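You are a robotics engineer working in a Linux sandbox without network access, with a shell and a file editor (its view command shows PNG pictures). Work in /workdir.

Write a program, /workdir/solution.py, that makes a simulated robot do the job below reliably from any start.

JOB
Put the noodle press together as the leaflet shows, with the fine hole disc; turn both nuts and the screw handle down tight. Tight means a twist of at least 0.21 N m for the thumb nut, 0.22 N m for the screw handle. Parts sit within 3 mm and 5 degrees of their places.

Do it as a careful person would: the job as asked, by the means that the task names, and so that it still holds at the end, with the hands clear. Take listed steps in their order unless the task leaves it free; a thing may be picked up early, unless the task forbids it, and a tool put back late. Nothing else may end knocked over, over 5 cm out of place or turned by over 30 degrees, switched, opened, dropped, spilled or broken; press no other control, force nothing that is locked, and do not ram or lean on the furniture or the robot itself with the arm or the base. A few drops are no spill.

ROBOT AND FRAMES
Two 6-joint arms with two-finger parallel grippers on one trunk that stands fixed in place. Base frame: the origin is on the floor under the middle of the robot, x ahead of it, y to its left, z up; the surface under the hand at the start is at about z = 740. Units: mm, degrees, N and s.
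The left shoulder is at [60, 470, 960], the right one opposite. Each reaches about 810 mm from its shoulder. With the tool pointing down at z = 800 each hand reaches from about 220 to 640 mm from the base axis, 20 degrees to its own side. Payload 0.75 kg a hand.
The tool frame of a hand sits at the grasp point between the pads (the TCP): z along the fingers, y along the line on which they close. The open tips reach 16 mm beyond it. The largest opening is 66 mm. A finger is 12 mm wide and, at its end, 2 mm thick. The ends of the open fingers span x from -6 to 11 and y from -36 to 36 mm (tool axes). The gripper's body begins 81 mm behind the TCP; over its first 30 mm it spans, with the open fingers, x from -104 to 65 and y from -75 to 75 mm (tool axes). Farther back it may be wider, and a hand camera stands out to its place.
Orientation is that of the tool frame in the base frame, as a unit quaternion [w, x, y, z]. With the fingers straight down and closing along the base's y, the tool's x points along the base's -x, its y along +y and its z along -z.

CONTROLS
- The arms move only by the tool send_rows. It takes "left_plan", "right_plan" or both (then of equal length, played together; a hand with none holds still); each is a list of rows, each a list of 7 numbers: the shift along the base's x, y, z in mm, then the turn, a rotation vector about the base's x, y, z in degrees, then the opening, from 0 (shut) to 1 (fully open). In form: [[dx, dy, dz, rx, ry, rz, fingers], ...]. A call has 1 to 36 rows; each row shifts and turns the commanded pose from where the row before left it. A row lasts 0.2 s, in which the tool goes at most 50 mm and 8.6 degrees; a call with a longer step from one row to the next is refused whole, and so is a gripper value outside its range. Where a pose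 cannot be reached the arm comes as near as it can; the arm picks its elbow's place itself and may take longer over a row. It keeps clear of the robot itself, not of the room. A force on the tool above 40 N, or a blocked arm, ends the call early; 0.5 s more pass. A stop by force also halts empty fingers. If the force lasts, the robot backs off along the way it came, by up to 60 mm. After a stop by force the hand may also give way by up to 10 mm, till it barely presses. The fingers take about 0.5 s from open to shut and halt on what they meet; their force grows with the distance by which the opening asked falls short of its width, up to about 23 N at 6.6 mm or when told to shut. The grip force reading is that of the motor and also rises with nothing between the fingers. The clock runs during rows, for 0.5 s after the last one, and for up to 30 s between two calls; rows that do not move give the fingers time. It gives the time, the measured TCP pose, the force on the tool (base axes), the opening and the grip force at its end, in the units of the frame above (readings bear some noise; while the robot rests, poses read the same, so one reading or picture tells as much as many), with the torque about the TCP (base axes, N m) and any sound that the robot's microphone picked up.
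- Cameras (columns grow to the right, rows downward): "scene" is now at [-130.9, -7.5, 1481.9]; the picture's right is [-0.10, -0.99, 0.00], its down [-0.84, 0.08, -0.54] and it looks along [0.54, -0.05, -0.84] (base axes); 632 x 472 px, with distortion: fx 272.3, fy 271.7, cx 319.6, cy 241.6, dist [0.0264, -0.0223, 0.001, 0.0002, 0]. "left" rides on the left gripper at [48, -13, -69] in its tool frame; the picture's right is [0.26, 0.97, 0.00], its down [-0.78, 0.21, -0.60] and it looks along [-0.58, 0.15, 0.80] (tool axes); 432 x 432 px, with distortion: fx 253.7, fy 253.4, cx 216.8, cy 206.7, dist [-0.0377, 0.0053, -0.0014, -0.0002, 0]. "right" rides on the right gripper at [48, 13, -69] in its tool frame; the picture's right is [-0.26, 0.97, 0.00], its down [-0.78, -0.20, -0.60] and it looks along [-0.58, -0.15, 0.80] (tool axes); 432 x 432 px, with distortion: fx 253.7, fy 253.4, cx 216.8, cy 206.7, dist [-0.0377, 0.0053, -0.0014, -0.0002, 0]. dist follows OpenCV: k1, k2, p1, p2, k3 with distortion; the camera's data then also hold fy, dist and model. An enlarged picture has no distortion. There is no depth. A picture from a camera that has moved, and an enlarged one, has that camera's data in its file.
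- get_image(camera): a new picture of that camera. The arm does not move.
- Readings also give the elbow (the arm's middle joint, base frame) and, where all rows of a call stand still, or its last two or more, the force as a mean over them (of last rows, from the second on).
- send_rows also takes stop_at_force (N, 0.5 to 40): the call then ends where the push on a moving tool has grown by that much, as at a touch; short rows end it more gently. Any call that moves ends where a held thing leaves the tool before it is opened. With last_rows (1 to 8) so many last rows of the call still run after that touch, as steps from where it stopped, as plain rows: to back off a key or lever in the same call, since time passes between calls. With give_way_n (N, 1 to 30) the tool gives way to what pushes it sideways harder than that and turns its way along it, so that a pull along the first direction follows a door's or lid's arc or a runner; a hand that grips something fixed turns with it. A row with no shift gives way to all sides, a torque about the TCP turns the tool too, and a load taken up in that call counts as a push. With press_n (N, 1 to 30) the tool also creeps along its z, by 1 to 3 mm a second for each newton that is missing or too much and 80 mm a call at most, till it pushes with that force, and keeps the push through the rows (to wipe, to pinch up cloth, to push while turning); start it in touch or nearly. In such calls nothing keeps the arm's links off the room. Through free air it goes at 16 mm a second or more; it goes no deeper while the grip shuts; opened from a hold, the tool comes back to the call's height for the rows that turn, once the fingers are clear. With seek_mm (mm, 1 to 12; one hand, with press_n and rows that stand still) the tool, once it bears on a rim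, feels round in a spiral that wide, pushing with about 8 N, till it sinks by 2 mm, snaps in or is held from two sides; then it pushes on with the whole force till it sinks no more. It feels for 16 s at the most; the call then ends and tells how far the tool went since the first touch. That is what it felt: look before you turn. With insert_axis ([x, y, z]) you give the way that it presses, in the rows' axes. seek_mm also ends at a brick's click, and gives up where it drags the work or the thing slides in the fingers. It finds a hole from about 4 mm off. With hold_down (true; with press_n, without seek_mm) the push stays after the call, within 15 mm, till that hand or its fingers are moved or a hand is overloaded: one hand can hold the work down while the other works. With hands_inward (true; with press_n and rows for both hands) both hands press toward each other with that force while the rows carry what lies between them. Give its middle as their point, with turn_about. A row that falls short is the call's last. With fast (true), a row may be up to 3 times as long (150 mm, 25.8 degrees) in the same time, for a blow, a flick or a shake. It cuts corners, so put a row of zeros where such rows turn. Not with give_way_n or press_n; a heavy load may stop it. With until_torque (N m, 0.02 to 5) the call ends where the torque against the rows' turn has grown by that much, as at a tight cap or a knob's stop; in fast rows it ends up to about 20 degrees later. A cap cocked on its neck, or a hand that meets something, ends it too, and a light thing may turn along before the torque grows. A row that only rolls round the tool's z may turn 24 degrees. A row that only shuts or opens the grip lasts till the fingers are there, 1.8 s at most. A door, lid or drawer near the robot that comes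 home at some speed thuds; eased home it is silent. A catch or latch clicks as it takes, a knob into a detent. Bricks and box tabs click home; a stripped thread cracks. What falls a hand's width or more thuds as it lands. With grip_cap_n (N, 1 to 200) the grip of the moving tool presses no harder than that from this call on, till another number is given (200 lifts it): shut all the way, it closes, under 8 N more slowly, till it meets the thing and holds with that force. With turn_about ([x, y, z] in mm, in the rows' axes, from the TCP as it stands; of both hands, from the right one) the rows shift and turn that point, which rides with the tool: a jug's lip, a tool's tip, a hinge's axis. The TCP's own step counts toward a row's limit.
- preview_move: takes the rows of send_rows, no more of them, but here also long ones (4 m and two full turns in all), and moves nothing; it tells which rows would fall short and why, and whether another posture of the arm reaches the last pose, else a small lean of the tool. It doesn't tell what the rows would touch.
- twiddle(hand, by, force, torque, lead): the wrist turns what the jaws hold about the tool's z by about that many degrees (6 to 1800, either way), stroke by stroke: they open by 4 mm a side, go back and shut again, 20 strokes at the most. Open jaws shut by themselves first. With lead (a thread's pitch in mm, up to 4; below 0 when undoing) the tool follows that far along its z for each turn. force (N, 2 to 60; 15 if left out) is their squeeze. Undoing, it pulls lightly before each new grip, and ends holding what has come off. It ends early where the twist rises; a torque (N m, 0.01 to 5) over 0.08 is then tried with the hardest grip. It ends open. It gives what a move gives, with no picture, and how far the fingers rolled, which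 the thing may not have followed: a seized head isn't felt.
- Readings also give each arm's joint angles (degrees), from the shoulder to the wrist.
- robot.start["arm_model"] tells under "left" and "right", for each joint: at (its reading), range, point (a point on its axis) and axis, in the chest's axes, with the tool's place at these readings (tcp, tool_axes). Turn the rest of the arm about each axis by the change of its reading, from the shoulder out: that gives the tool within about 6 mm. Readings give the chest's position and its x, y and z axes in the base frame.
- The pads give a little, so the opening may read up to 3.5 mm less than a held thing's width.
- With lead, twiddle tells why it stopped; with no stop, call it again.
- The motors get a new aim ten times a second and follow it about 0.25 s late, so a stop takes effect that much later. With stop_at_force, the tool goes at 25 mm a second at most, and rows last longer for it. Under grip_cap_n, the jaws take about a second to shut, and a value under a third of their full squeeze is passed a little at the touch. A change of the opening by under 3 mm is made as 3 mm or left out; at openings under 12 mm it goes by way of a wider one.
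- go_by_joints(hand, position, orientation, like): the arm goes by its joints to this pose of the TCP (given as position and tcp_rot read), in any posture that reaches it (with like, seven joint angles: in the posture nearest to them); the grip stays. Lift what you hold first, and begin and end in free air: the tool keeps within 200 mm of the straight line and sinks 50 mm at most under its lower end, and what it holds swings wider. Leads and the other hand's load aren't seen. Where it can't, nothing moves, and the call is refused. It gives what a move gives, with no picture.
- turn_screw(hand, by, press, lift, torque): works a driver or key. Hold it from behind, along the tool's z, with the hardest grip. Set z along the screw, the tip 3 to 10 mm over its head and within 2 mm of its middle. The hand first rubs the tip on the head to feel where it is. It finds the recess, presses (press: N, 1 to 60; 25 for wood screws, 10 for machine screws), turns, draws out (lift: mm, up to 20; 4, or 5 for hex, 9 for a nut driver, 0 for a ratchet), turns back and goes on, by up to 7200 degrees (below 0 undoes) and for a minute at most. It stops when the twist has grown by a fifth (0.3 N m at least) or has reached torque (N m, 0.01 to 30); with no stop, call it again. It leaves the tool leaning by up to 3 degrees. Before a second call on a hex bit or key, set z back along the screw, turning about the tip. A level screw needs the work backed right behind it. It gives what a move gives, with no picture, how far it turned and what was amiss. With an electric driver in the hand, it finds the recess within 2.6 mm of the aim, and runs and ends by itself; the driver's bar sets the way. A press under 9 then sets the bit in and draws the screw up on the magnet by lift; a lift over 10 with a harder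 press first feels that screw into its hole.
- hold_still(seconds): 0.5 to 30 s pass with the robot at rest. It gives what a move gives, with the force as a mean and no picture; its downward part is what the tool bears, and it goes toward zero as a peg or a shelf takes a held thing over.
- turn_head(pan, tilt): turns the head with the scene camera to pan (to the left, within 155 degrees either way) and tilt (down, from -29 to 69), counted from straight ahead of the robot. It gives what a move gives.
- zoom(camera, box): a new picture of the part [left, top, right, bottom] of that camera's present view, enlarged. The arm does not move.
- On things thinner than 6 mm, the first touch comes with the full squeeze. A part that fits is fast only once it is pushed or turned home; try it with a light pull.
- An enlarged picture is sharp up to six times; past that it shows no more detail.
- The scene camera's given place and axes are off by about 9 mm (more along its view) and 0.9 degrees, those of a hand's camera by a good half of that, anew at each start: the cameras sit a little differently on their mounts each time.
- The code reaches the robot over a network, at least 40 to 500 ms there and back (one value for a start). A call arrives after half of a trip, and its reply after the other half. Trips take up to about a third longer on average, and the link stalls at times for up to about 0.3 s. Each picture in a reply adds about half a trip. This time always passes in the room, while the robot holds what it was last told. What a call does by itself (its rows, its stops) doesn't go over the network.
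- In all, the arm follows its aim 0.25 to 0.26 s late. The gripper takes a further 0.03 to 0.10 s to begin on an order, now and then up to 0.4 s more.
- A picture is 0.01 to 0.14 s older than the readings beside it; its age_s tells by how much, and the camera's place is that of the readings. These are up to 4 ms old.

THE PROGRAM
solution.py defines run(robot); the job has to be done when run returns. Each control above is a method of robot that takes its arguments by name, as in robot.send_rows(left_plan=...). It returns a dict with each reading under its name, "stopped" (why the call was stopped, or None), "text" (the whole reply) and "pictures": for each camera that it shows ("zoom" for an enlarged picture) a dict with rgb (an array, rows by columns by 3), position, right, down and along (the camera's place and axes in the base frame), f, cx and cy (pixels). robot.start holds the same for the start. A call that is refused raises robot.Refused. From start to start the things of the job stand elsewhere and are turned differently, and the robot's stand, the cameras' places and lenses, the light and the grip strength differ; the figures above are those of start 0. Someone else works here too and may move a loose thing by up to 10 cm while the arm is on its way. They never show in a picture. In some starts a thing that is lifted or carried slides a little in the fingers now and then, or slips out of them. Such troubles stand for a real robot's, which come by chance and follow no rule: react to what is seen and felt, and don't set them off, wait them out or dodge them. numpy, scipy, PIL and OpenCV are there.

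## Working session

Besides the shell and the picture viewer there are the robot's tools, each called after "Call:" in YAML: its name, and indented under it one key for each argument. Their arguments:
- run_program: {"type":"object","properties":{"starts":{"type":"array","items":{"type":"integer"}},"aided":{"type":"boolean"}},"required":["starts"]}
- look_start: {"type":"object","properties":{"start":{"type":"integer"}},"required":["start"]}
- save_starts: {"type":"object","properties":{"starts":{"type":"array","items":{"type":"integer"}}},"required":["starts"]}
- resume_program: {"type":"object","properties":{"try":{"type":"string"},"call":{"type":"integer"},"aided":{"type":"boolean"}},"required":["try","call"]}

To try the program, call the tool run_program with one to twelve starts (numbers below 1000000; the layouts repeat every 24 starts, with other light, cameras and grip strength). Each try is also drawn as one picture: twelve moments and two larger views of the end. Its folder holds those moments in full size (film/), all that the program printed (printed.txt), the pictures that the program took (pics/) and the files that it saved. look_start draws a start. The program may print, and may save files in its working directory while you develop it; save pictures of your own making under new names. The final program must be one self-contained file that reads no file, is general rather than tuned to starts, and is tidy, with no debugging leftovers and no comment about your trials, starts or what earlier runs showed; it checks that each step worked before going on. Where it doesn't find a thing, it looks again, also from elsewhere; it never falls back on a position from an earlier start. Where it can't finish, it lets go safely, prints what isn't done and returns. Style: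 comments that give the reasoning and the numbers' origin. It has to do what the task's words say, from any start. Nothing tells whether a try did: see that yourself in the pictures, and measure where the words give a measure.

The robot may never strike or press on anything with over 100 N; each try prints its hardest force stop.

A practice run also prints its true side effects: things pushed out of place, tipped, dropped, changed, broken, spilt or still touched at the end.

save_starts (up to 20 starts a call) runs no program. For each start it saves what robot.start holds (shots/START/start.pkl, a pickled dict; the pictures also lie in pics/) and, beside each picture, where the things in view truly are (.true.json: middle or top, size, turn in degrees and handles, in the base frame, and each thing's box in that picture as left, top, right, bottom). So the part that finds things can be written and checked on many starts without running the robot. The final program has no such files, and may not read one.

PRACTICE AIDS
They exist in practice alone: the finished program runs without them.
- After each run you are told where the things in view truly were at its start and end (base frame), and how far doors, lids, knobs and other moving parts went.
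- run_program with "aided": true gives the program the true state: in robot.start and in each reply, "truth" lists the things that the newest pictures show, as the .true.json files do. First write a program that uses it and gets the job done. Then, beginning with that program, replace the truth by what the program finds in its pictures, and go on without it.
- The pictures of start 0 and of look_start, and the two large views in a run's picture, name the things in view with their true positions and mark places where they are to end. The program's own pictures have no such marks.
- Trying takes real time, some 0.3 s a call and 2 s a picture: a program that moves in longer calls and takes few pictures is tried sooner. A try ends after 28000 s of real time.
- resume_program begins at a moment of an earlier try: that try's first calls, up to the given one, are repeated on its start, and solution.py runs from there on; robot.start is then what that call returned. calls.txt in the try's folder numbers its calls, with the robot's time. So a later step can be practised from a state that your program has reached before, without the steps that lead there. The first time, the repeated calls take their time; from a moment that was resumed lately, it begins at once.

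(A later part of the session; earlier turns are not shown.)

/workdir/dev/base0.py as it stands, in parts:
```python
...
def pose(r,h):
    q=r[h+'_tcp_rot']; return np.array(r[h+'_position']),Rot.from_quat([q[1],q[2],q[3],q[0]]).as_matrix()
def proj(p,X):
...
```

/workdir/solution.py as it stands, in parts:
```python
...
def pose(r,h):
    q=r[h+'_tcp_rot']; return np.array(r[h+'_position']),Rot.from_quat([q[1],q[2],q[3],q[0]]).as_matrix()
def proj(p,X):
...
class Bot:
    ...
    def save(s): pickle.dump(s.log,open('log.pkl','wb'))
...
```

View /tmp/a.png

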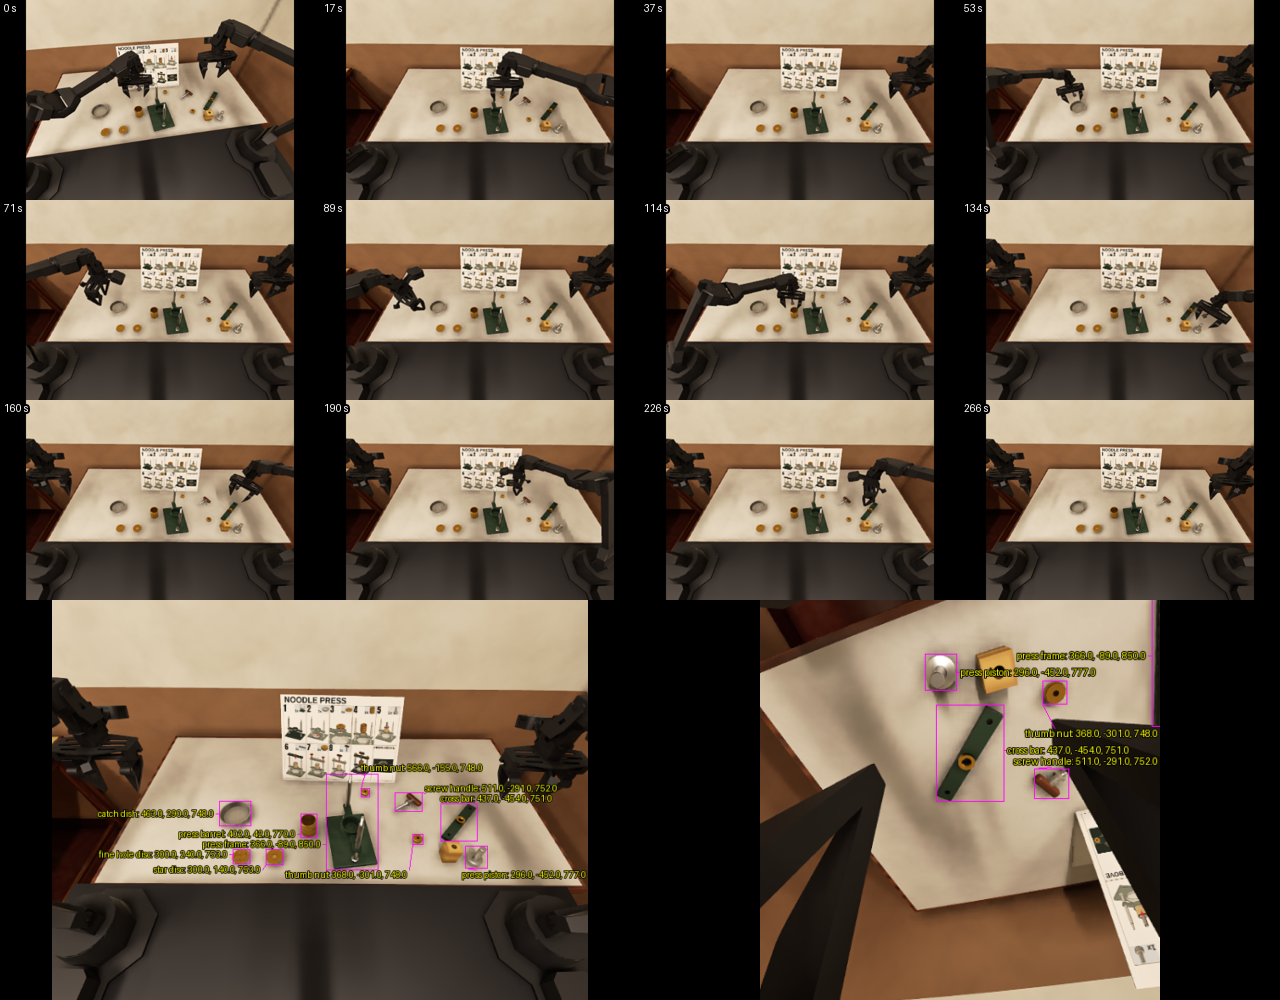

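```bash
cd /workdir; mkdir -p src
cat > src/10_geom.py <<'E'
import itertools

import cv2
import numpy as np
from scipy.spatial import ConvexHull
from scipy.spatial.transform import Rotation

UP = np.array([0.0, 0.0, 1.0])
TABLE = 740.0  # height of the work surface, from the task


# ---------------------------------------------------------------- poses (4 x 4, mm and degrees)

def rot(vector):
    return cv2.Rodrigues(np.radians(np.asarray(vector, float)))[0]


def turn_of(matrix):
    return Rotation.from_matrix(matrix[:3, :3]).as_rotvec(degrees=True)


def pose(place=(0, 0, 0), turn=(0, 0, 0)):
    out = np.eye(4)
    out[:3, :3] = turn if np.ndim(turn) == 2 else rot(turn)
    out[:3, 3] = place
    return out


def upright(x, y, z, yaw=0.0):
    return pose((x, y, z), (0, 0, yaw))


def inv(t):
    return pose(-t[:3, :3].T @ t[:3, 3], t[:3, :3].T)


def apply(t, points):
    return np.asarray(points, float) @ t[:3, :3].T + t[:3, 3]


def shifted(t, by):
    return pose(t[:3, 3] + by, t[:3, :3])


def unit(v):
    v = np.asarray(v, float)
    return v / np.maximum(np.linalg.norm(v, axis=-1, keepdims=True), 1e-12)


def norm(v):
    return float(np.linalg.norm(v))


def wrap(angle, period=360.0):
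    return (angle + period / 2) % period - period / 2


def bearing(v):
    return float(np.degrees(np.arctan2(v[1], v[0])))


def yaw_of(t):
    return bearing(t[:3, 0])


def swing(a, b):
    """The least turn that takes direction a to direction b."""
    a, b = unit(a), unit(b)
    axis = np.cross(a, b)
    return unit(axis) * np.degrees(np.arctan2(norm(axis), a @ b))


def tilt_of(t):
    return norm(swing(t[:3, 2], UP))


def gap(a, b):
    """Shift and turn, in base axes, from pose a to pose b."""
    return np.r_[b[:3, 3] - a[:3, 3], turn_of(b[:3, :3] @ a[:3, :3].T)]


def nudged(t, by):
    return pose(t[:3, 3] + by[:3], rot(by[3:]) @ t[:3, :3])


E
cat > src/20_shape.py <<'E'
# ---------------------------------------------------------------- shapes: edges to look for, solids that hide them

class Shape:
    """Edge samples and solids of one rigid thing, in its own frame.

    A sample has a point, a tangent, the normals of the two faces that meet there, the radius by which
    the edge is rounded, and weights for when it shows as an outline and as a crease.
    """

    def __init__(self, step=1.5):
        self.step = step
        self.rows = []
        self.cones = np.zeros((0, 6))
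        self.hulls = []
        self.group = 0

    def _add(self, points, tangent, n1, n2, radius, outline, crease, smear=0.0):
        self.group += 1
        columns = [points, tangent, n1, n2]
        count = len(points)
        extra = [np.broadcast_to(v, count)[:, None] for v in (radius, outline, crease, smear, self.group)]
        self.rows.append(np.hstack([np.broadcast_to(c, (count, 3)) for c in columns] + extra))

    def _along(self, a, b, count=None):
        a, b = np.asarray(a, float), np.asarray(b, float)
        count = count or max(2, int(norm(np.round(b - a)) / self.step))
        return a + (b - a) * ((np.arange(count) + 0.5) / count)[:, None]

    def line(self, a, b, n1, n2, radius=0.0, outline=1.0, crease=0.0):
        self._add(self._along(a, b), unit(np.subtract(b, a)), unit(n1), unit(n2), radius, outline, crease)

    def rod(self, a, b, radius, weight=1.0, smear=0.0):
        """The two outlines of a round rod; smear averages the picture along it, over a thread's pitch."""
        for side in (1, -1):
            self._add(self._along(a, b), side * unit(np.subtract(b, a)), 0, 0, radius, weight, 0, smear)

    def circle(self, at, r, z, n1, n2, radius=0.0, outline=1.0, crease=0.0):
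        count = max(12, int(2 * np.pi * round(r) / self.step))
        angle = np.arange(count) * 2 * np.pi / count
        out = np.c_[np.cos(angle), np.sin(angle), np.zeros(count)]
        normals = [out * n[0] + UP * n[1] for n in (unit(n1), unit(n2))]
        self._add(out * r + (*at, z), np.cross(UP, out), *normals, radius, outline, crease)

    def turned(self, profile, at=(0, 0), closed=False):
        """A lathed solid. The profile runs anticlockwise in (r, z): (r, z, outline weight, crease weight)."""
        corners = np.array([p[:2] for p in profile], float)
        ends = np.roll(corners, -1, 0)
        normals = unit((ends - corners)[:, ::-1] * (1, -1))
        last = len(profile) if closed else len(profile) - 1
        for i, (r, z, outline, crease) in enumerate(profile):
            if (closed or 0 < i < last) and (outline or crease):
                self.circle(at, r, z, normals[i - 1], normals[i], 0, outline, crease)
            if i < last:
                self.cones = np.vstack([self.cones, (*at, r, z, *ends[i])])

    def solid(self, points):
        self.hulls.append(ConvexHull(np.asarray(points, float)).equations)

    def box(self, low, high, radius=0.0, top=0.0, bottom=1.0, sides=0.0):
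        """A box with rounded edges; top and sides weigh its creases, bottom its lower outline."""
        low, high = np.add(low, radius), np.subtract(high, radius)
        axes = np.eye(3)
        self.hulls.append(np.r_[np.c_[axes, -high], np.c_[-axes, low]])
        for k in range(3):
            i, j = (k + 1) % 3, (k + 2) % 3
            for si, sj in itertools.product((-1, 1), repeat=2):
                a = low.copy()
                a[i], a[j] = (low, high)[si > 0][i], (low, high)[sj > 0][j]
                b = a.copy()
                b[k] = high[k]
                below = k < 2 and a[2] == low[2]
                self.line(a, b, si * axes[i], sj * axes[j], radius, bottom if below else 1.0,
                          sides if k == 2 else 0.0 if below else top)

    def done(self):
        rows = np.vstack(self.rows)
        self.point, self.tangent, self.n1, self.n2 = (rows[:, i:i + 3] for i in (0, 3, 6, 9))
        self.radius, self.outline, self.crease, self.smear, self.group = rows[:, 12:].T
        self.smooth = ~self.n1.any(1)
        low = (self.point - self.radius[:, None]).min(0)
        high = (self.point + self.radius[:, None]).max(0)
        self.middle, self.size = (low + high) / 2, norm(high - low)
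        return self

    def edges(self, eye, which=slice(None)):
        """Where the samples lie as seen from eye, their weights, and a way out of the solid from each."""
        point, n1, n2 = self.point[which], self.n1[which], self.n2[which]
        radius, smooth = self.radius[which], self.smooth[which]
        view = unit(eye - point)
        side = unit(np.cross(self.tangent[which], view))
        side *= np.where(smooth | ((side * (n1 + n2)).sum(1) > 0), 1, -1)[:, None]
        # A sight line grazes a round edge a little before its middle.
        across = np.linalg.norm(np.cross(self.tangent[which], eye - point), axis=1)
        lead = np.clip(radius / np.maximum(across, 1e-6), 0, 0.9)[:, None]
        toward = unit(view - self.tangent[which] * (view * self.tangent[which]).sum(1, keepdims=True))
        side = side * np.sqrt(1 - lead ** 2) + toward * lead
        f1, f2 = (n1 * view).sum(1), (n2 * view).sum(1)
        outline = smooth | (f1 * f2 < 0)
        crease = (f1 > 0.03) & (f2 > 0.03)
        out = np.where(outline[:, None], side, unit(n1 + n2))
        weight = np.where(outline, self.outline[which], np.where(crease, self.crease[which], 0))
        return point + out * radius[:, None], weight, out

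    def hides(self, points, eye):
        """Whether this shape lies between each of the points and the eye (all in its own frame)."""
        ray = eye - points
        hit = np.zeros(len(points), bool)
        with np.errstate(divide="ignore", invalid="ignore"):
            for planes in self.hulls:
                rate = ray @ planes[:, :3].T
                t = -(points @ planes[:, :3].T + planes[:, 3]) / np.where(rate == 0, 1e-12, rate)
                enter = np.where(rate < 0, t, 0).max(1).clip(0)
                hit |= enter < np.where(rate >= 0, t, 1).min(1).clip(None, 1)
            if len(self.cones):
                cx, cy, r0, z0, r1, z1 = self.cones.T
                x, y, z = points[:, :1] - cx, points[:, 1:2] - cy, points[:, 2:]
                dx, dy, dz = ray[:, :1], ray[:, 1:2], ray[:, 2:]
                flat = abs(z1 - z0) < 1e-6
                t = (z0 - z) / dz
                r = np.hypot(x + t * dx, y + t * dy)
                hit |= (flat & (t > 0) & (t < 1) & ((r - r0) * (r - r1) < 0)).any(1)
                slope = np.where(flat, 0, (r1 - r0) / np.where(flat, 1, z1 - z0))
                r, dr = r0 + slope * (z - z0), slope * dz
                a, b, c = dx * dx + dy * dy - dr * dr, x * dx + y * dy - r * dr, x * x + y * y - r * r
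                root = np.sqrt(b * b - a * c)
                for t in ((-b - root) / a, (-b + root) / a):
                    height = z + t * dz
                    hit |= (~flat & (t > 0) & (t < 1) & ((height - z0) * (height - z1) < 0)).any(1)
        return hit


E
cat > src/40_fit.py <<'E'
# ---------------------------------------------------------------- fitting shapes to pictures

class View:
    """One enlarged (so undistorted) picture, its camera's pose and the things known to stand in the way."""

    def __init__(self, picture, camera=None, blockers=()):
        self.rgb = np.ascontiguousarray(picture["rgb"])
        self.f, self.cx, self.cy = picture["f"], picture["cx"], picture["cy"]
        self.camera = camera_pose(picture) if camera is None else camera
        self.blockers = list(blockers)
        self.height, self.width = self.rgb.shape[:2]
        # The root lifts the contrast in the dark green parts to that of the bright ones.
        self.tone = cv2.GaussianBlur(np.sqrt(self.rgb.astype(np.float32) + 6), (0, 0), 0.7)
        self._maps = {}

    @property
    def eye(self):
        return self.camera[:3, 3]

    def project(self, points):
        local = apply(inv(self.camera), points)
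        depth = np.maximum(local[..., 2:], 1.0)
        return local[..., :2] / depth * self.f + (self.cx, self.cy)

    def ray(self, pixel):
        pixel = np.asarray(pixel, float)
        flat = (pixel - (self.cx, self.cy)) / self.f
        return unit(np.concatenate([flat, np.ones_like(flat[..., :1])], -1) @ self.camera[:3, :3].T)

    def on_level(self, pixel, z):
        ray = self.ray(pixel)
        return self.eye + ray * ((z - self.eye[2]) / np.minimum(ray[..., 2:], -1e-3))

    def scale(self, point):
        """Pixels to a millimetre at that point."""
        return self.f / max(apply(inv(self.camera), point)[2], 1.0)

    def inside(self, pixel, margin=3):
        return ((pixel > margin) & (pixel < (self.width - 1 - margin, self.height - 1 - margin))).all(-1)

    def sample(self, pixel, image=None):
        pixel = np.asarray(pixel, np.float32)
        flat = pixel.reshape(len(pixel), -1, 2)
        out = cv2.remap(self.tone if image is None else image, flat, None, cv2.INTER_LINEAR,
                        borderMode=cv2.BORDER_REPLICATE)
        return out.reshape(*pixel.shape[:-1], -1)

    def edge_maps(self, shrink):
        """Edge strength (0 to 1) for eight directions, in a picture shrunk by that factor."""
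        if shrink not in self._maps:
            small = cv2.resize(self.tone, None, fx=1 / shrink, fy=1 / shrink, interpolation=cv2.INTER_AREA)
            gx, gy = (cv2.Sobel(small, cv2.CV_32F, *d, ksize=3) / 8 for d in ((1, 0), (0, 1)))
            xx, xy, yy = (gx * gx).sum(2), (gx * gy).sum(2), (gy * gy).sum(2)
            strength = np.sqrt(xx + yy)
            # What stands out from its surroundings counts: soft shadows and busy print do not.
            strength = strength / (strength + 0.12 + cv2.GaussianBlur(strength, (0, 0), 3))
            angle = np.arctan2(2 * xy, xx - yy)
            maps = [strength * np.clip(np.cos(angle - k * np.pi / 4), 0, 1) ** 2 for k in range(8)]
            self._maps[shrink] = [cv2.GaussianBlur(cv2.dilate(m, np.ones((2, 2))), (0, 0), 0.7) for m in maps]
        return self._maps[shrink]


def camera_pose(picture):
    axes = np.array([picture["right"], picture["down"], picture["along"]], float).T
    return pose(picture["position"], Rotation.from_matrix(axes).as_matrix())


class Trace:
    """The samples of a shape that one view shows at a pose."""

    def __init__(self, view, shape, place, others=(), spacing=4.0, most=500, clip=True):
        self.view, self.shape = view, shape
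        eye = apply(inv(place), view.eye)
        points, weight, out = shape.edges(eye)
        world = apply(place, points)
        keep = (weight > 0) & (apply(inv(view.camera), world)[:, 2] > 20)
        if clip:
            keep &= view.inside(view.project(world))
        which = np.flatnonzero(keep)
        stride = max(1.0, spacing / (shape.step * view.scale(apply(place, shape.middle))), len(which) / most / 1.5)
        which = which[np.arange(0, len(which), stride).astype(int)]
        lifted = points[which] + 0.35 * out[which]
        seen = ~shape.hides(lifted, eye)
        for other, where in (*others, *view.blockers):
            to_other = inv(where) @ place
            seen[seen] = ~other.hides(apply(to_other, lifted[seen]), apply(to_other, eye))
        self.which, self.weight = which[seen], weight[which[seen]]
        self.points, self.out = points[self.which], out[self.which]

    def __len__(self):
        return len(self.which)

    def pixels(self, place):
        """Pixel, unit normal and pixels a millimetre along the edge, for each sample."""
        self.points = self.shape.edges(apply(inv(place), self.view.eye), self.which)[0]
        pixel = self.view.project(apply(place, self.points))
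        along = self.view.project(apply(place, self.points + 0.1 * self.shape.tangent[self.which])) - pixel
        return pixel, unit(along)[:, ::-1] * (1, -1), np.linalg.norm(along, axis=1) * 10

    def search(self, place, reach):
        """Keeps, for each sample, the four strongest edges within reach pixels across it."""
        self.start, self.normal, density = self.pixels(place)
        across = np.arange(-reach - 2, reach + 2.1, 0.5)
        length = np.maximum(3.0, self.shape.smear[self.which] * density)
        along = self.normal[:, ::-1] * (1, -1) * length[:, None]
        grid = (self.start[:, None, None] + across[None, :, None, None] * self.normal[:, None, None]
                + np.linspace(-0.4, 0.4, 5)[None, None, :, None] * along[:, None, None])
        profile = self.view.sample(grid).mean(2)
        slope = np.linalg.norm(profile[:, 3:] - profile[:, :-3], axis=2) / 1.5
        left, mid, right = slope[:, :-2], slope[:, 1:-1], slope[:, 2:]
        peak = np.where((mid > left) & (mid >= right), mid, 0)
        best = np.argsort(-peak, axis=1)[:, :4]
        left, mid, right, peak = (np.take_along_axis(v, best, 1) for v in (left, mid, right, peak))
        self.offset = across[best + 1] + 0.75 + 0.25 * (left - right) / np.minimum(left - 2 * mid + right, -1e-6)
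        # A slope of 0.15 a pixel is about twice the grain; the floor under a peak takes soft shading out.
        peak = np.maximum(peak - np.quantile(slope, 0.3, axis=1)[:, None], 0)
        self.strength = peak ** 2 / (peak ** 2 + 0.15 ** 2) * (0.35 + 0.65 * peak / (peak.max(1, keepdims=True) + 1e-6))

    def misfit(self, place, spread):
        """Distance to the likeliest edge, its weight, and how the distance changes with the pose."""
        world = apply(place, self.points)
        moved = ((self.view.project(world) - self.start) * self.normal).sum(1)
        distance = self.offset - moved[:, None]
        likely = self.strength / (1 + (distance / spread) ** 2) ** 2
        best = likely.argmax(1)[:, None]
        distance, likely = (np.take_along_axis(v, best, 1)[:, 0] for v in (distance, likely))
        local = apply(inv(self.view.camera), world)
        pull = np.c_[self.normal, -(self.normal * local[:, :2]).sum(1) / local[:, 2]] * self.view.f / local[:, 2:]
        return distance, likely, pull @ self.view.camera[:3, :3].T, world


class Fit:
    """A fitted pose; score is the share of the expected edges that were found, sigma the spread left."""

    def __init__(self, place, score=0.0, count=0, info=None):
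        self.place, self.score, self.count, self.info = place, score, count, info

    @property
    def sigma(self):
        return np.sqrt(np.diag(np.linalg.inv(self.info)))


def refine(views, shape, place, sigma, others=(), reaches=(10, 5, 3, 2), prior=None):
    """Moves a shape till its edges lie on those of the views. sigma (base axes, mm and degrees, about the
    shape's origin) says how far it may stray from prior, by default from where it starts."""
    prior = place if prior is None else prior
    stiffness = np.diag(1 / np.square(sigma, dtype=float))
    info, found, expected, count = stiffness, 0.0, 0.0, 0
    for reach in reaches:
        traces = [t for t in (Trace(v, shape, place, others) for v in views) if len(t) > 3]
        if not traces:
            return Fit(place, info=stiffness)
        for trace in traces:
            trace.search(place, reach)
        for spread in np.geomspace(reach, max(0.8, reach / 3), 5):
            info, pull = stiffness.copy(), stiffness @ gap(place, prior)
            found = expected = count = 0
            for trace in traces:
                distance, likely, direction, world = trace.misfit(place, spread)
                jacobian = np.c_[direction, np.radians(np.cross(world - place[:3, 3], direction))]
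                # Neighbouring samples share their errors, so each counts as good to two pixels only.
                weight = trace.weight * likely / max(2.0, spread) ** 2
                info += jacobian.T @ (jacobian * weight[:, None])
                pull += jacobian.T @ (weight * distance)
                found += (trace.weight * np.minimum(1, 2 * likely)).sum()
                expected += trace.weight.sum()
                count += len(trace)
            place = nudged(place, np.linalg.solve(info, pull))
    return Fit(place, found / expected, count, info)


def slide(view, shape, place, reach, others=(), best=3):
    """Slides the shape's edges over the picture by up to reach mm; gives the best scores with their poses."""
    scale = view.scale(apply(place, shape.middle))
    shrink = int(np.clip(round(shape.size * scale / 110), 1, 4))
    trace = Trace(view, shape, place, others, spacing=3 * shrink, most=160)
    if len(trace) < 8:
        return []
    pixel, normal, _ = trace.pixels(place)
    span = int(min(reach * scale, view.width / 2) / shrink) + 1
    maps = [cv2.copyMakeBorder(m, *[span + 1] * 4, cv2.BORDER_CONSTANT, value=0.12) for m in view.edge_maps(shrink)]
    kinds = np.round(np.arctan2(normal[:, 1], normal[:, 0]) * 8 / np.pi).astype(int) % 8
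    total = np.zeros((2 * span + 1,) * 2, np.float32)
    for (u, v), kind, weight in zip(((pixel + 0.5) / shrink).astype(int) + 1, kinds, trace.weight):
        total += weight * maps[kind][v:v + 2 * span + 1, u:u + 2 * span + 1]
    total /= trace.weight.sum()
    peaks = np.argwhere(total == cv2.dilate(total, np.ones((5, 5))))
    middle = apply(place, shape.middle)
    out = []
    for v, u in sorted(peaks, key=lambda p: -total[p[0], p[1]])[:best]:
        aim = view.ray(view.project(middle) + (np.array([u, v]) - span) * shrink)
        out.append((float(total[v, u]), view.eye + aim * norm(middle - view.eye) - middle))
    return out


E
cat > dev/tools.py <<'E'
import pickle,glob,sys,os
for _f in sorted(glob.glob('/workdir/src/*.py')):
    exec(compile(open(_f).read(),_f,'exec'))
np.set_printoptions(precision=2,suppress=True,linewidth=200)
def overlay(view,items,up=2,others=()):
    im=cv2.resize(view.rgb,None,fx=up,fy=up,interpolation=cv2.INTER_CUBIC)
    im=(255*(im/255.)**0.7).astype(np.uint8)
    for shape,place in items:
        t=Trace(view,shape,place,others,spacing=4,most=1500)
        if not len(t): continue
        px,_,_=t.pixels(place)
        for (u,v),w in zip((px+.5)*up-.5,t.weight):
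            cv2.circle(im,(int(round(u*16)),int(round(v*16))),14,(255,0,255) if w>=.6 else (0,255,255),-1,cv2.LINE_AA,4)
    return im
def montage(ims,cols,path='/tmp/a.png'):
    from PIL import Image
    w=max(i.shape[1] for i in ims); h=max(i.shape[0] for i in ims)
    W=Image.new('RGB',(w*cols,h*((len(ims)+cols-1)//cols)))
    for k,i in enumerate(ims): W.paste(Image.fromarray(i),(w*(k%cols),h*(k//cols)))
    W.save(path)
E
python3 - <<'E'
exec(open('/workdir/dev/tools.py').read())
from PIL import Image
L=pickle.load(open('/workdir/runs/006_start1/log.pkl','rb'))+pickle.load(open('/workdir/runs/006_start7/log.pkl','rb'))
ims=[]
for n,k in (('press frame',2),('press frame',5),('screw handle',2),('thumb nut',14),('press piston',7),('cross bar',7)):
    es=[e for e in L if e['tag']==n]; print(n,[e['cam'] for e in es])
    im=es[k]['pic']['rgb']; im=(255*(im/255.)**0.7).astype(np.uint8); ims.append(cv2.resize(im,None,fx=1.5,fy=1.5,interpolation=cv2.INTER_CUBIC))
montage(ims,3)
E
```

```text
press frame ['scene', 'left', 'left', 'left', 'scene', 'right', 'right', 'right']
press frame ['scene', 'left', 'left', 'left', 'scene', 'right', 'right', 'right']
screw handle ['scene', 'right', 'right', 'right', 'scene', 'right', 'right', 'right']
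thumb nut ['scene', 'scene', 'right', 'right', 'right', 'right', 'right', 'right', 'scene', 'scene', 'right', 'right', 'right', 'right', 'right', 'right']
press piston ['scene', 'right', 'right', 'right', 'scene', 'right', 'right', 'right']
cross bar ['scene', 'right', 'right', 'right', 'scene', 'right', 'right', 'right']
```

View /tmp/a.png

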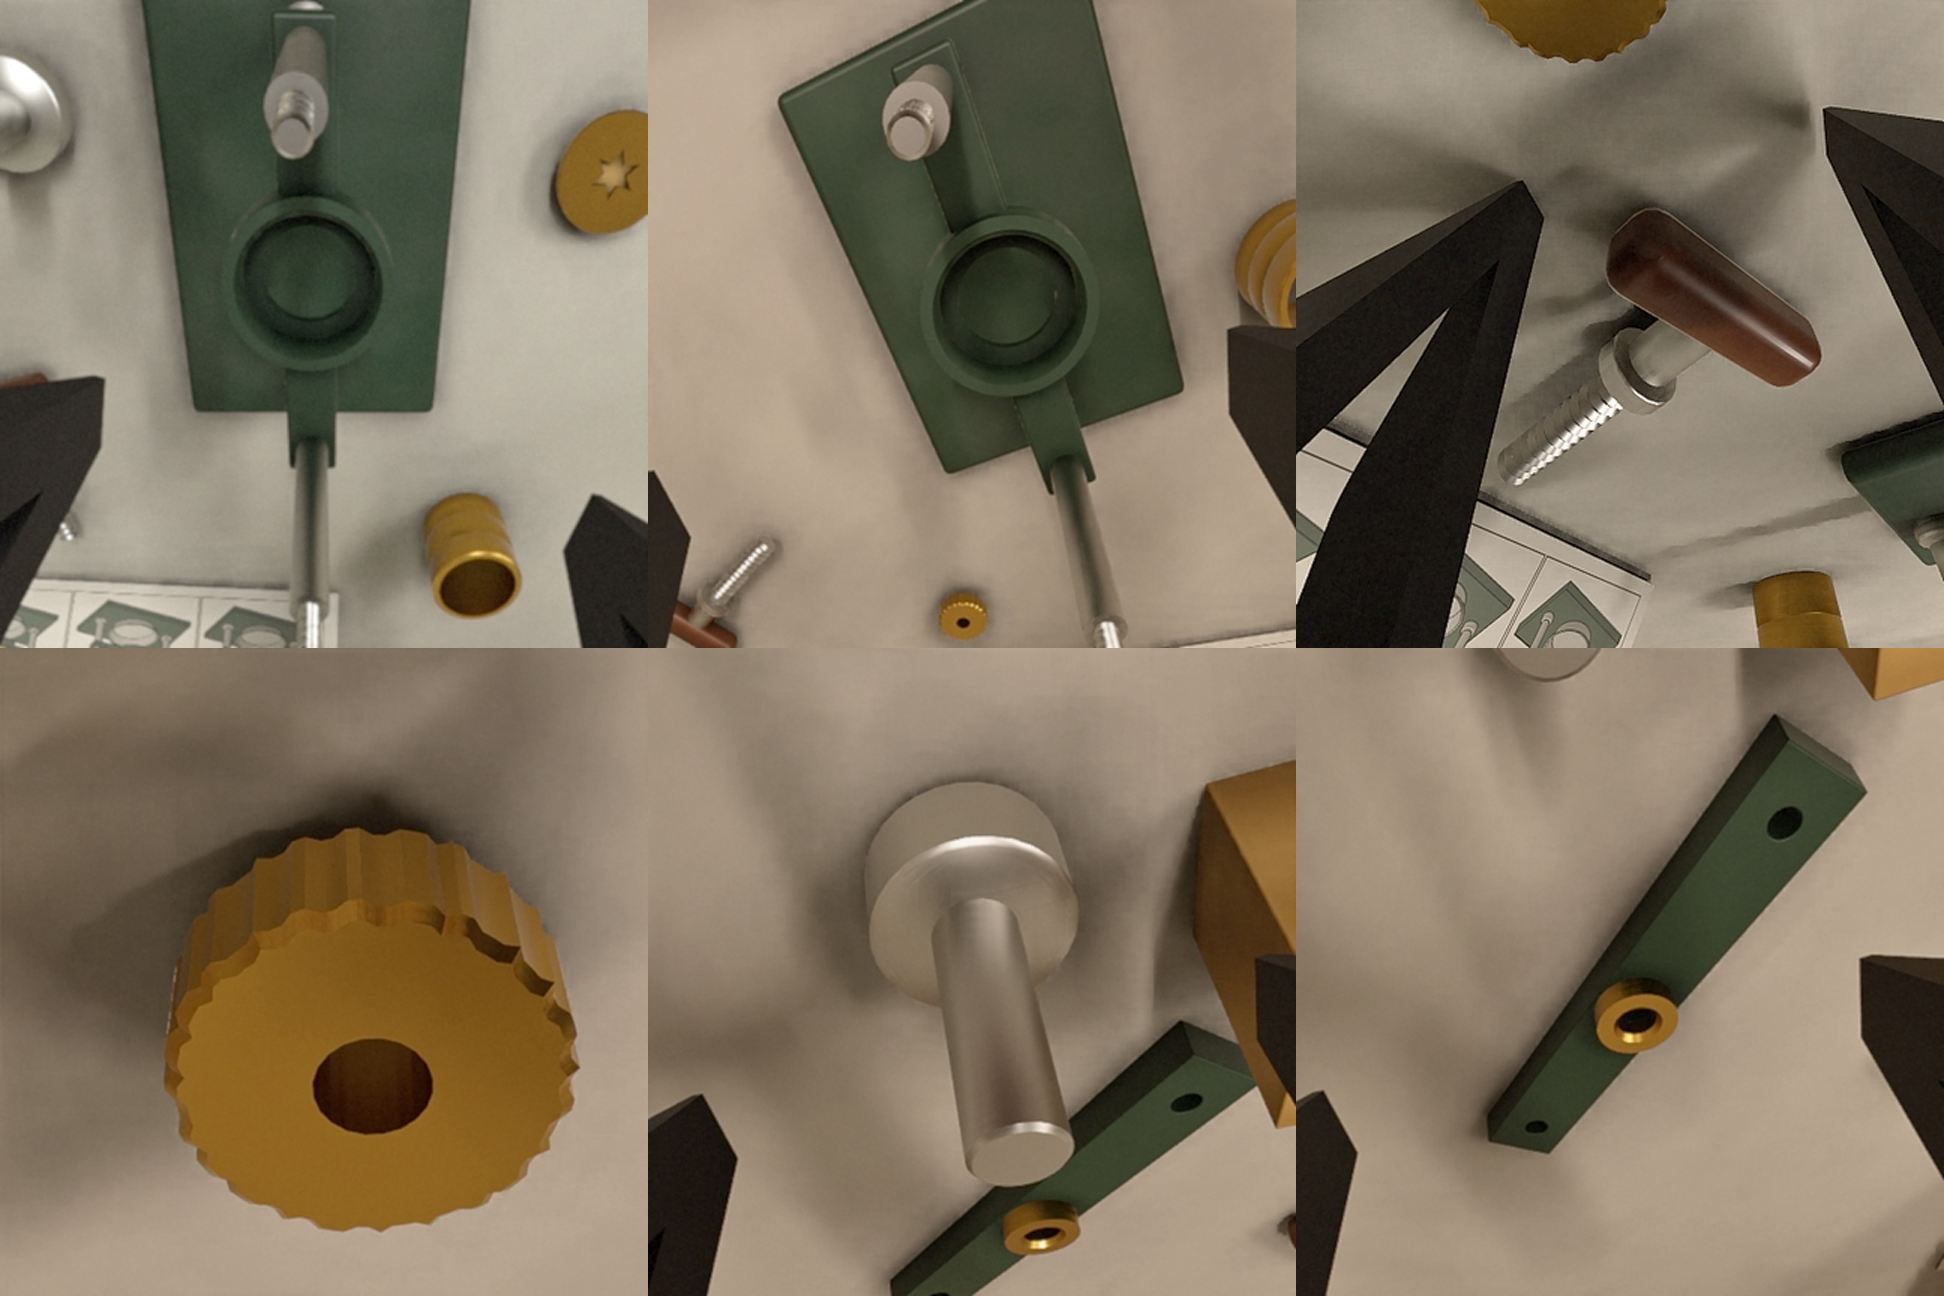

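```bash
cd /workdir; cat > src/50_kin.py <<'E'
# ---------------------------------------------------------------- kinematics

class Linkage:
    """Closed-form kinematics of one arm. The left arm mirrors the right; its three roll angles are negated."""

    def __init__(self, start, hand):
        model = start["arm_model"][hand]
        points = np.array(model["point"], float)
        self.mirror = np.array([1, 1, 1, 1, 1, 1] if hand == "right" else [-1, 1, 1, -1, 1, -1], float)
        self.shoulder = points[1] + start["chest position"]
        upper = points[3] - points[1]
        self.upper, self.fore = norm(upper), norm(points[5] - points[3])
        self.tool = norm(model["tcp"] - points[5])
        self.crank = np.degrees(np.arctan2(norm(upper[:2]), upper[2])) - model["at"][1]
        self.limits = np.delete(np.array(model["range"], float), 2, 0)

    def chain(self, q):
        """Elbow, wrist and tool pose."""
        waist = rot((0, 0, q[0]))
        elbow = self.shoulder + waist @ rot((0, q[1] + self.crank, 0)) @ UP * self.upper
        turn = waist @ rot((0, q[1] + q[2], 0))
        wrist = elbow + turn[:, 2] * self.fore
        turn = turn @ rot((0, 0, q[3])) @ rot((0, q[4], 0)) @ rot((0, 0, q[5]))
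        return elbow, wrist, pose(wrist + turn[:, 2] * self.tool, turn)

    def forward(self, q):
        return self.chain(q)[2]

    def inverse(self, tool, near=None):
        """The elbow-up joint angles, with the wrist bent forward; None where the arm is too short."""
        x, y, z = tool[:3, 3] - tool[:3, 2] * self.tool - self.shoulder
        out, span = np.hypot(x, y), np.sqrt(x * x + y * y + z * z)
        bend = (span ** 2 - self.upper ** 2 - self.fore ** 2) / (2 * self.upper * self.fore)
        if abs(bend) > 1:
            return None
        bend = np.arccos(bend)
        lean = np.arctan2(out, z) - np.arctan2(self.fore * np.sin(bend), self.upper + self.fore * np.cos(bend))
        q = np.degrees([np.arctan2(y, x), lean, bend, 0, 0, 0]) + (0, -self.crank, self.crank, 0, 0, 0)
        rest = (rot((0, 0, q[0])) @ rot((0, q[1] + q[2], 0))).T @ tool[:3, :3]
        q[3:] = np.degrees([np.arctan2(rest[1, 2], rest[0, 2]), np.arccos(np.clip(rest[2, 2], -1, 1)),
                            np.arctan2(rest[2, 1], -rest[2, 0])])
        if near is not None:
            q[5] = near[5] + wrap(q[5] - near[5])
        return q


E
python3 - <<'E'
exec(open('/workdir/dev/tools.py').read())
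import re
def rp(r,h):
    q=r[h+'_tcp_rot']; return pose(r[h+'_position'],Rotation.from_quat([q[1],q[2],q[3],q[0]]).as_matrix())
st=pickle.load(open('shots/1/start.pkl','rb'))
L=pickle.load(open('runs/006_start1/log.pkl','rb'))
K={h:Linkage(st,h) for h in ('left','right')}
print(vars(K['left']))
for e in L[12:70:6]:
    h=e['cam']; r=e['r']; q=np.delete(r[h+'_joint angles'],2)*K[h].mirror
    print(h,gap(K[h].forward(q),rp(r,h)),K[h].inverse(rp(r,h))-q)
st=pickle.load(open('shots/4/start.pkl','rb')); k=Linkage(st,'left')
for ln in open('runs/004_start4/printed.txt'):
    m=re.findall(r'\[([^\]]*)\]',ln)
    if len(m)==5:
        P,p,w=[np.array(x.replace(',',' ').split(),float) for x in m[:3]]
        D=np.diag([-1.,1,-1]); qc=k.inverse(pose(P,D)); qm=k.inverse(pose(p,rot(w)@D))
        print(qc-[-39,32,51,0,97,-39],qm-qc)
E
```

```text
{'mirror': array([-1.,  1.,  1., -1.,  1., -1.]), 'shoulder': array([ 60. , 470.1, 959.8]), 'upper': 305.89954233375374, 'fore': 299.98538297723775, 'tool': 199.814664126535, 'crank': np.float64(11.232026614701649), 'limits': array([[-175.,  175.],
       [-104.,   70.],
       [   2.,  178.],
       [-175.,  175.],
       [-105.,  126.],
       [-175.,  175.]])}
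left [ 0.1  -0.25  0.62 -0.07 -0.03 -0.01] [-0.    0.04 -0.19 -0.02  0.08  0.01]
left [-0.13  0.19 -0.04  0.15  0.08  0.02] [-0.03  0.05 -0.09  0.14  0.14 -0.1 ]
left [ 0.38  0.09  0.5   0.01 -0.07  0.18] [ 0.02 -0.07 -0.03  0.08  0.04 -0.22]
left [-0.03  0.02 -0.18  0.03 -0.04  0.14] [-0.02 -0.01  0.06  0.05 -0.06 -0.17]
right [-0.19 -0.03 -0.07  0.    0.04 -0.08] [ 0.   -0.    0.02  0.04  0.01  0.06]
right [-0.26 -0.2  -0.11  0.01 -0.02 -0.  ] [-0.02 -0.06  0.1   0.   -0.06 -0.01]
right [-0.08 -0.02  0.38  0.05 -0.02 -0.03] [-0.01 -0.08  0.08  0.03 -0.04  0.01]
right [-0.    0.39 -0.05  0.13 -0.13 -0.02] [ 0.02 -0.08  0.15  0.05 -0.26  0.01]
right [ 0.28 -0.01  0.13  0.05 -0.07 -0.07] [-0.02 -0.03  0.03 -0.   -0.08  0.05]
[-0.23 -0.29  0.42  0.   -0.13 -0.23] [-0.05 -0.21 -0.34 -0.26  0.33 -0.32]
[-0.08  0.16 -0.35  0.    0.19 -0.08] [-0.03 -0.19 -0.33 -0.27  0.31 -0.29]
[ 0.06  0.62 -1.13  0.    0.51  0.06] [-0.09 -0.35 -0.13 -0.27  0.27 -0.35]
[ 0.2   1.09 -1.93  0.    0.85  0.2 ] [-0.08 -0.34 -0.11 -0.27  0.24 -0.35]
[ 0.34  1.56 -2.75  0.    1.19  0.34] [-0.07 -0.25 -0.36 -0.27  0.4  -0.34]
[ 0.48  2.05 -3.59  0.    1.55  0.48] [-0.1  -0.29 -0.15 -0.34  0.31 -0.39]
[ 0.34  1.56 -2.75  0.    1.19  0.34] [ 0.01  0.29 -1.15 -0.27  0.64 -0.26]
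[ 0.2   1.09 -1.93  0.    0.85  0.2 ] [ 0.19  0.9  -1.76 -0.3   1.06 -0.09]
[ 0.06  0.62 -1.13  0.    0.51  0.06] [ 0.27  1.34 -1.46 -0.26  0.8   0.  ]
[-0.08  0.16 -0.35  0.    0.19 -0.08] [ 0.26  1.74 -1.74 -0.32  0.94 -0.01]
[-0.23 -0.29  0.42  0.   -0.13 -0.23] [ 0.3   2.07 -1.39 -0.26  0.73  0.04]
[-0.37 -0.73  1.17  0.   -0.44 -0.37] [ 0.26  2.45 -1.54 -0.23  0.82  0.01]
[-0.52 -1.17  1.9   0.   -0.74 -0.52] [ 0.38  2.33 -1.42 -0.33  0.74  0.11]
[-0.66 -1.6   2.63  0.   -1.03 -0.66] [ 0.3   2.37 -1.41 -0.24  0.78  0.04]
[-0.81 -2.02  3.33  0.   -1.32 -0.81] [ 0.3   2.32 -1.33 -0.34  0.67  0.04]
[-0.95 -2.43  4.03  0.   -1.6  -0.95] [ 0.36  2.27 -1.29 -0.34  0.68  0.1 ]
[-1.1  -2.84  4.71  0.   -1.87 -1.1 ] [ 0.32  2.34 -1.38 -0.34  0.7   0.06]
[-1.25 -3.25  5.38  0.   -2.14 -1.25] [ 0.33  2.14 -1.22 -0.28  0.65  0.08]
[-1.1  -2.84  4.71  0.   -1.87 -1.1 ] [ 0.2   1.73 -0.57 -0.35  0.49 -0.06]
[-0.95 -2.43  4.03  0.   -1.6  -0.95] [ 0.05  1.25 -0.07 -0.36  0.32 -0.21]
[-0.81 -2.02  3.33  0.   -1.32 -0.81] [ 0.02  0.82 -0.1  -0.4   0.29 -0.25]
[-0.66 -1.6   2.63  0.   -1.03 -0.66] [-0.03  0.43 -0.26 -0.28  0.34 -0.29]
[-0.52 -1.17  1.9   0.   -0.74 -0.52] [-0.01  0.01 -0.25 -0.4   0.35 -0.28]
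[-0.37 -0.73  1.17  0.   -0.44 -0.37] [-0.01 -0.19 -0.42 -0.33  0.48 -0.28]
[-0.19 -1.09  1.77  0.   -0.68 -0.19] [-0.08  0.26 -1.23 -0.27  0.75 -0.22]
[-0.02 -1.44  2.37  0.   -0.92 -0.02] [ 0.    0.56 -1.31 -0.41  0.71 -0.28]
[ 0.16 -1.79  2.95  0.   -1.16  0.16] [-0.09  0.75 -1.08 -0.3   0.52 -0.36]
[ 0.34 -2.13  3.52  0.   -1.39  0.34] [-0.12  1.16 -1.25 -0.35  0.7  -0.39]
[ 0.52 -2.47  4.09  0.   -1.62  0.52] [-0.04  1.64 -1.64 -0.31  0.93 -0.3 ]
[ 0.7  -2.8   4.64  0.   -1.84  0.7 ] [-0.05  1.84 -1.23 -0.43  0.66 -0.32]
[ 0.52 -2.47  4.09  0.   -1.62  0.52] [ 0.14  1.49 -0.64 -0.43  0.43 -0.13]
[ 0.34 -2.13  3.52  0.   -1.39  0.34] [ 0.31  1.13 -0.11 -0.43  0.25  0.04]
[ 0.16 -1.79  2.95  0.   -1.16  0.16] [ 0.3   0.83 -0.29 -0.31  0.4   0.04]
[-0.02 -1.44  2.37  0.   -0.92 -0.02] [ 0.23  0.38 -0.27 -0.36  0.34 -0.04]
[-0.19 -1.09  1.77  0.   -0.68 -0.19] [ 0.29  0.08 -0.02 -0.38  0.23  0.14]
[-0.37 -0.73  1.17  0.   -0.44 -0.37] [ 0.32 -0.29 -0.27 -0.43  0.36  0.15]
[-0.55 -0.37  0.55  0.   -0.18 -0.55] [ 0.33 -0.27 -0.22 -0.43  0.28  0.16]
[-0.72  0.   -0.08  0.    0.08 -0.72] [ 0.3  -0.57  0.22 -0.43  0.14  0.13]
[-0.89  0.38 -0.72  0.    0.34 -0.89] [ 0.31 -0.49  0.27 -0.43  0.    0.14]
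[-1.07  0.76 -1.37  0.    0.61 -1.07] [ 0.32 -0.4   0.13 -0.43  0.06  0.15]
[-1.24  1.14 -2.03  0.    0.89 -1.24] [ 0.31 -0.3  -0.06 -0.43  0.15  0.14]
[-1.41  1.54 -2.72  0.    1.17 -1.41] [ 0.29 -0.2  -0.34 -0.43  0.32 -0.01]
[-1.24  1.14 -2.03  0.    0.89 -1.24] [ 0.11  0.22 -1.03 -0.43  0.6  -0.07]
[-1.07  0.76 -1.37  0.    0.61 -1.07] [-0.07  0.61 -1.43 -0.33  0.68 -0.35]
[-0.89  0.38 -0.72  0.    0.34 -0.89] [-0.06  1.03 -1.21 -0.37  0.62 -0.34]
[-0.72  0.   -0.08  0.    0.08 -0.72] [-0.09  1.46 -1.45 -0.34  0.76 -0.36]
[-0.55 -0.37  0.55  0.   -0.18 -0.55] [-0.04  1.76 -1.53 -0.4   0.79 -0.2 ]
[-0.37 -0.73  1.17  0.   -0.44 -0.37] [-0.07  2.02 -1.31 -0.37  0.62 -0.34]
[-0.37 -0.66  0.67  0.   -0.   -0.37] [-0.04  1.91 -0.72 -0.35  0.32 -0.31]
[-0.37 -0.59  0.16  0.    0.43 -0.37] [ 0.02  1.89 -0.37 -0.33  0.14 -0.25]
[-0.37 -0.51 -0.36  0.    0.87 -0.37] [ 0.05  1.85 -0.49 -0.31  0.46 -0.22]
[-0.37 -0.43 -0.89  0.    1.32 -0.37] [ 0.03  1.69 -0.47 -0.33  0.44 -0.24]
[-0.37 -0.34 -1.42  0.    1.76 -0.37] [ 0.07  1.49 -0.38 -0.35  0.39 -0.21]
[-0.37 -0.25 -1.97  0.    2.22 -0.37] [ 0.03  1.37 -0.35 -0.37  0.31 -0.26]
[-0.37 -0.34 -1.42  0.    1.76 -0.37] [ 0.07  1.56 -1.12 -0.45  0.82 -0.24]
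[-0.37 -0.43 -0.89  0.    1.32 -0.37] [ 0.08  1.74 -1.4  -0.38  0.84 -0.21]
[-0.37 -0.51 -0.36  0.    0.87 -0.37] [ 0.09  1.64 -1.29 -0.4   0.66 -0.2 ]
[-0.37 -0.59  0.16  0.    0.43 -0.37] [ 0.07  1.86 -1.6  -0.38  0.91 -0.21]
[-0.37 -0.66  0.67  0.   -0.   -0.37] [ 0.05  1.89 -1.72 -0.38  1.01 -0.23]
[-0.37 -0.73  1.17  0.   -0.44 -0.37] [ 0.06  1.87 -1.34 -0.36  0.8  -0.21]
[-0.37 -0.79  1.66  0.   -0.86 -0.37] [ 0.07  1.89 -1.01 -0.35  0.62 -0.2 ]
[-0.37 -0.85  2.14  0.   -1.29 -0.37] [ 0.08  1.91 -1.33 -0.36  0.75 -0.19]
[-0.37 -0.91  2.62  0.   -1.71 -0.37] [ 0.07  2.   -1.45 -0.36  0.79 -0.19]
[-0.37 -0.96  3.08  0.   -2.13 -0.37] [ 0.08  1.89 -0.92 -0.34  0.54 -0.18]
[-0.37 -1.    3.54  0.   -2.54 -0.37] [ 0.08  1.96 -1.08 -0.34  0.62 -0.18]
[-0.37 -1.04  3.99  0.   -2.95 -0.37] [ 0.1   1.98 -1.13 -0.34  0.65 -0.16]
[-0.37 -1.    3.54  0.   -2.54 -0.37] [ 0.09  1.92 -0.66 -0.34  0.25 -0.16]
[-0.37 -0.96  3.08  0.   -2.13 -0.37] [ 0.13  1.83 -0.19 -0.38  0.28 -0.13]
[-0.37 -0.91  2.62  0.   -1.71 -0.37] [ 0.07  1.73 -0.18 -0.31  0.27 -0.19]
[-0.37 -0.85  2.14  0.   -1.29 -0.37] [ 0.08  1.64 -0.24 -0.33  0.26 -0.18]
[-0.37 -0.79  1.66  0.   -0.86 -0.37] [ 0.11  1.61 -0.06 -0.4   0.19 -0.15]
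[-0.37 -0.73  1.17  0.   -0.44 -0.37] [ 0.13  1.51 -0.24 -0.41  0.31 -0.15]
```

```bash
cd /workdir; cat > dev/arm1.py <<'E'
class Arm:
    def __init__(self, rig, hand):
        self.rig, self.hand = rig, hand
        self.link = Linkage(rig.last, hand)
        self.aim = self.read
        self.grip = 1.0
        self.lag = np.array([[-0.1, -0.2, -1.2, -0.3, 0.2, -0.3], [0.3, 1.6, -0.2, 0.3, 0.7, 0.2]])
    def get(self, name): return self.rig.last[self.hand + "_" + name]
    @property
    def read(self):
        w, x, y, z = self.get("tcp_rot")
        return pose(self.get("position"), Rotation.from_quat([x, y, z, w]).as_matrix())
    @property
    def q(self):
        raw=np.delete(self.get("joint angles"), 2) * self.link.mirror
        q=self.link.inverse(self.read, raw)
        return raw if q is None or abs(q-raw).max()>1 else (q+raw)/2
    def send(self, aims, **kw):
        rows=[]
        for aim in aims:
            step=gap(self.aim,aim); n=int(max(1,np.ceil(norm(step[:3])/48),np.ceil(norm(step[3:])/8.4)))
            rows+=[[*map(float,step/n),self.grip]]*n; self.aim=aim
        while rows:
            r=self.rig.call('send_rows',**{self.hand+'_plan':rows[:36]},**kw); rows=rows[36:]
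            if r['stopped']: print('STOP',r['stopped']); self.aim=self.read; break
    def joints(self,q1,v=30):
        q0=self.link.inverse(self.aim,self.q); g=gap(self.aim,self.link.forward(q1))
        n=int(max(norm(g[:3])/v,abs(q1-q0).max()/7,2))+1
        self.send([self.link.forward(q0+(q1-q0)*s) for s in np.arange(1,n+1)/n])
    def go(self,T,v=30):
        q=self.link.inverse(T); assert q is not None,T
        self.joints(q,v)
    def fine(self,T,times=4):
        goal=self.link.inverse(T,self.q)
        for k in range(times):
            q=self.q; d=goal-q
            move=abs(d)>np.array([.04,.08,.08,.1,.08,.15])
            side=(d<0).astype(int); lag=self.lag[side,np.arange(6)]; mid=self.lag.mean(0)
            qc=np.where(move,goal-lag,q-mid); qr=np.where(move,goal-mid,q-mid)
            self.send([self.link.forward(qc)]*3+[self.link.forward(qr)])
            q2=self.q; e=q2-qc
            for j in np.flatnonzero(move):
                self.lag[side[j],j]+=0.7*(e[j]-self.lag[side[j],j])
            print('   fine',gap(T,self.read),q2-goal,self.get('ft_force'))
class Rig:
    def __init__(s,robot): s.robot=robot; s.last=robot.start; s.log=[]
    def call(s,name,**kw):
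        r=getattr(s.robot,name)(**kw)
        if 'left_position' in r: s.last=r
        if 'truth' in r: s.truth=r['truth']
        return r
    def pic(s,cam,box=None,tag=None):
        if box is None: box=[0,0,632,472] if cam=='scene' else [0,0,432,432]
        r=s.call('zoom',camera=cam,box=[float(b) for b in box]); p=r['pictures']['zoom']
        s.log.append(dict(cam=cam,pic=p,tag=tag,box=box,r={k:v for k,v in s.last.items() if k!='pictures'},truth=r.get('truth'),keys=list(r)))
        return p
    def save(s):
        import pickle; pickle.dump(s.log,open('log.pkl','wb'))
np.set_printoptions(precision=2,suppress=True,linewidth=200)
DOWN=rot((0,180,0))
def tool_at(p,az,tilt=0,roll=0): return pose(p,rot((0,0,az))@rot((0,180-tilt,0))@rot((0,0,roll)))
def box_at(p,X,rad,W=432,H=432):
    v_=View(p); u,v=v_.project(np.array(X,float)); s=max(v_.scale(np.array(X,float))*rad,H/12)
    a=s*W/H; u=np.clip(u,a,W-a); v=np.clip(v,s,H-s)
    return [u-a,v-s,u+a,v+s]
E
cat src/*.py dev/arm1.py - > solution.py <<'E'
def run(robot):
    rig=Rig(robot); A={h:Arm(rig,h) for h in('left','right')}
    tr=robot.start['truth']
    for h,s in(('left',1),('right',-1)): A[h].joints(np.array([15*s,-25,110,0,90,0.]))
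    for t in tr:
        if t['name'] in('star disc','fine hole disc','cross bar','noodle press leaflet'): continue
        c=np.array(t['centre']); h=min(A,key=lambda h:norm(A[h].link.shoulder-c)); a=A[h]; d=c-a.link.shoulder; az=bearing(d); u=unit(d*(1,1,0))
        views=[(c-u*70,800)]
        if t['name']=='press frame':
            h='right'; a=A[h]; d=c-a.link.shoulder; az=bearing(d); u=unit(d*(1,1,0)); views=[(c-u*150,930),(c-u*130,860)]
        if t['name']=='press piston': views=[(c-u*60,815)]
        if t['name']=='press barrel': views=[(c-u*80,815)]
        a.go(tool_at([*views[0][0][:2],1000],az,35))
        for p,z in views:
            T=tool_at([*p[:2],z],az,40); q=a.link.inverse(T); print(t['name'],q)
            if abs(q[3])>90: T=tool_at([*p[:2],z],az,22); print(a.link.inverse(T))
            a.go(T,20); a.fine(T,3)
            w=rig.pic(h,tag='full')
            if t['name']=='press frame':
                ax=rot((0,0,t['yaw']))[:,0]
                for X,rad in(([*c[:2],815],50),([*(c+78*ax)[:2],940],35),([*(c-78*ax)[:2],940],35),([*(c+70*ax)[:2],785],55),([*(c-70*ax)[:2],785],55)):
                    rig.pic(h,box_at(w,X,rad),t['name'])
            else: rig.pic(h,box_at(w,c,max(t['size'])*.8),t['name'])
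        a.go(tool_at([*views[0][0][:2],1000],az,35))
        a.joints(np.array([15*(1 if h=='left' else -1),-25,110,0,90,0.]))
    print(rig.log[-1]['keys'],A['left'].lag,A['right'].lag)
    rig.save()
E
```

```text
(no output)
```

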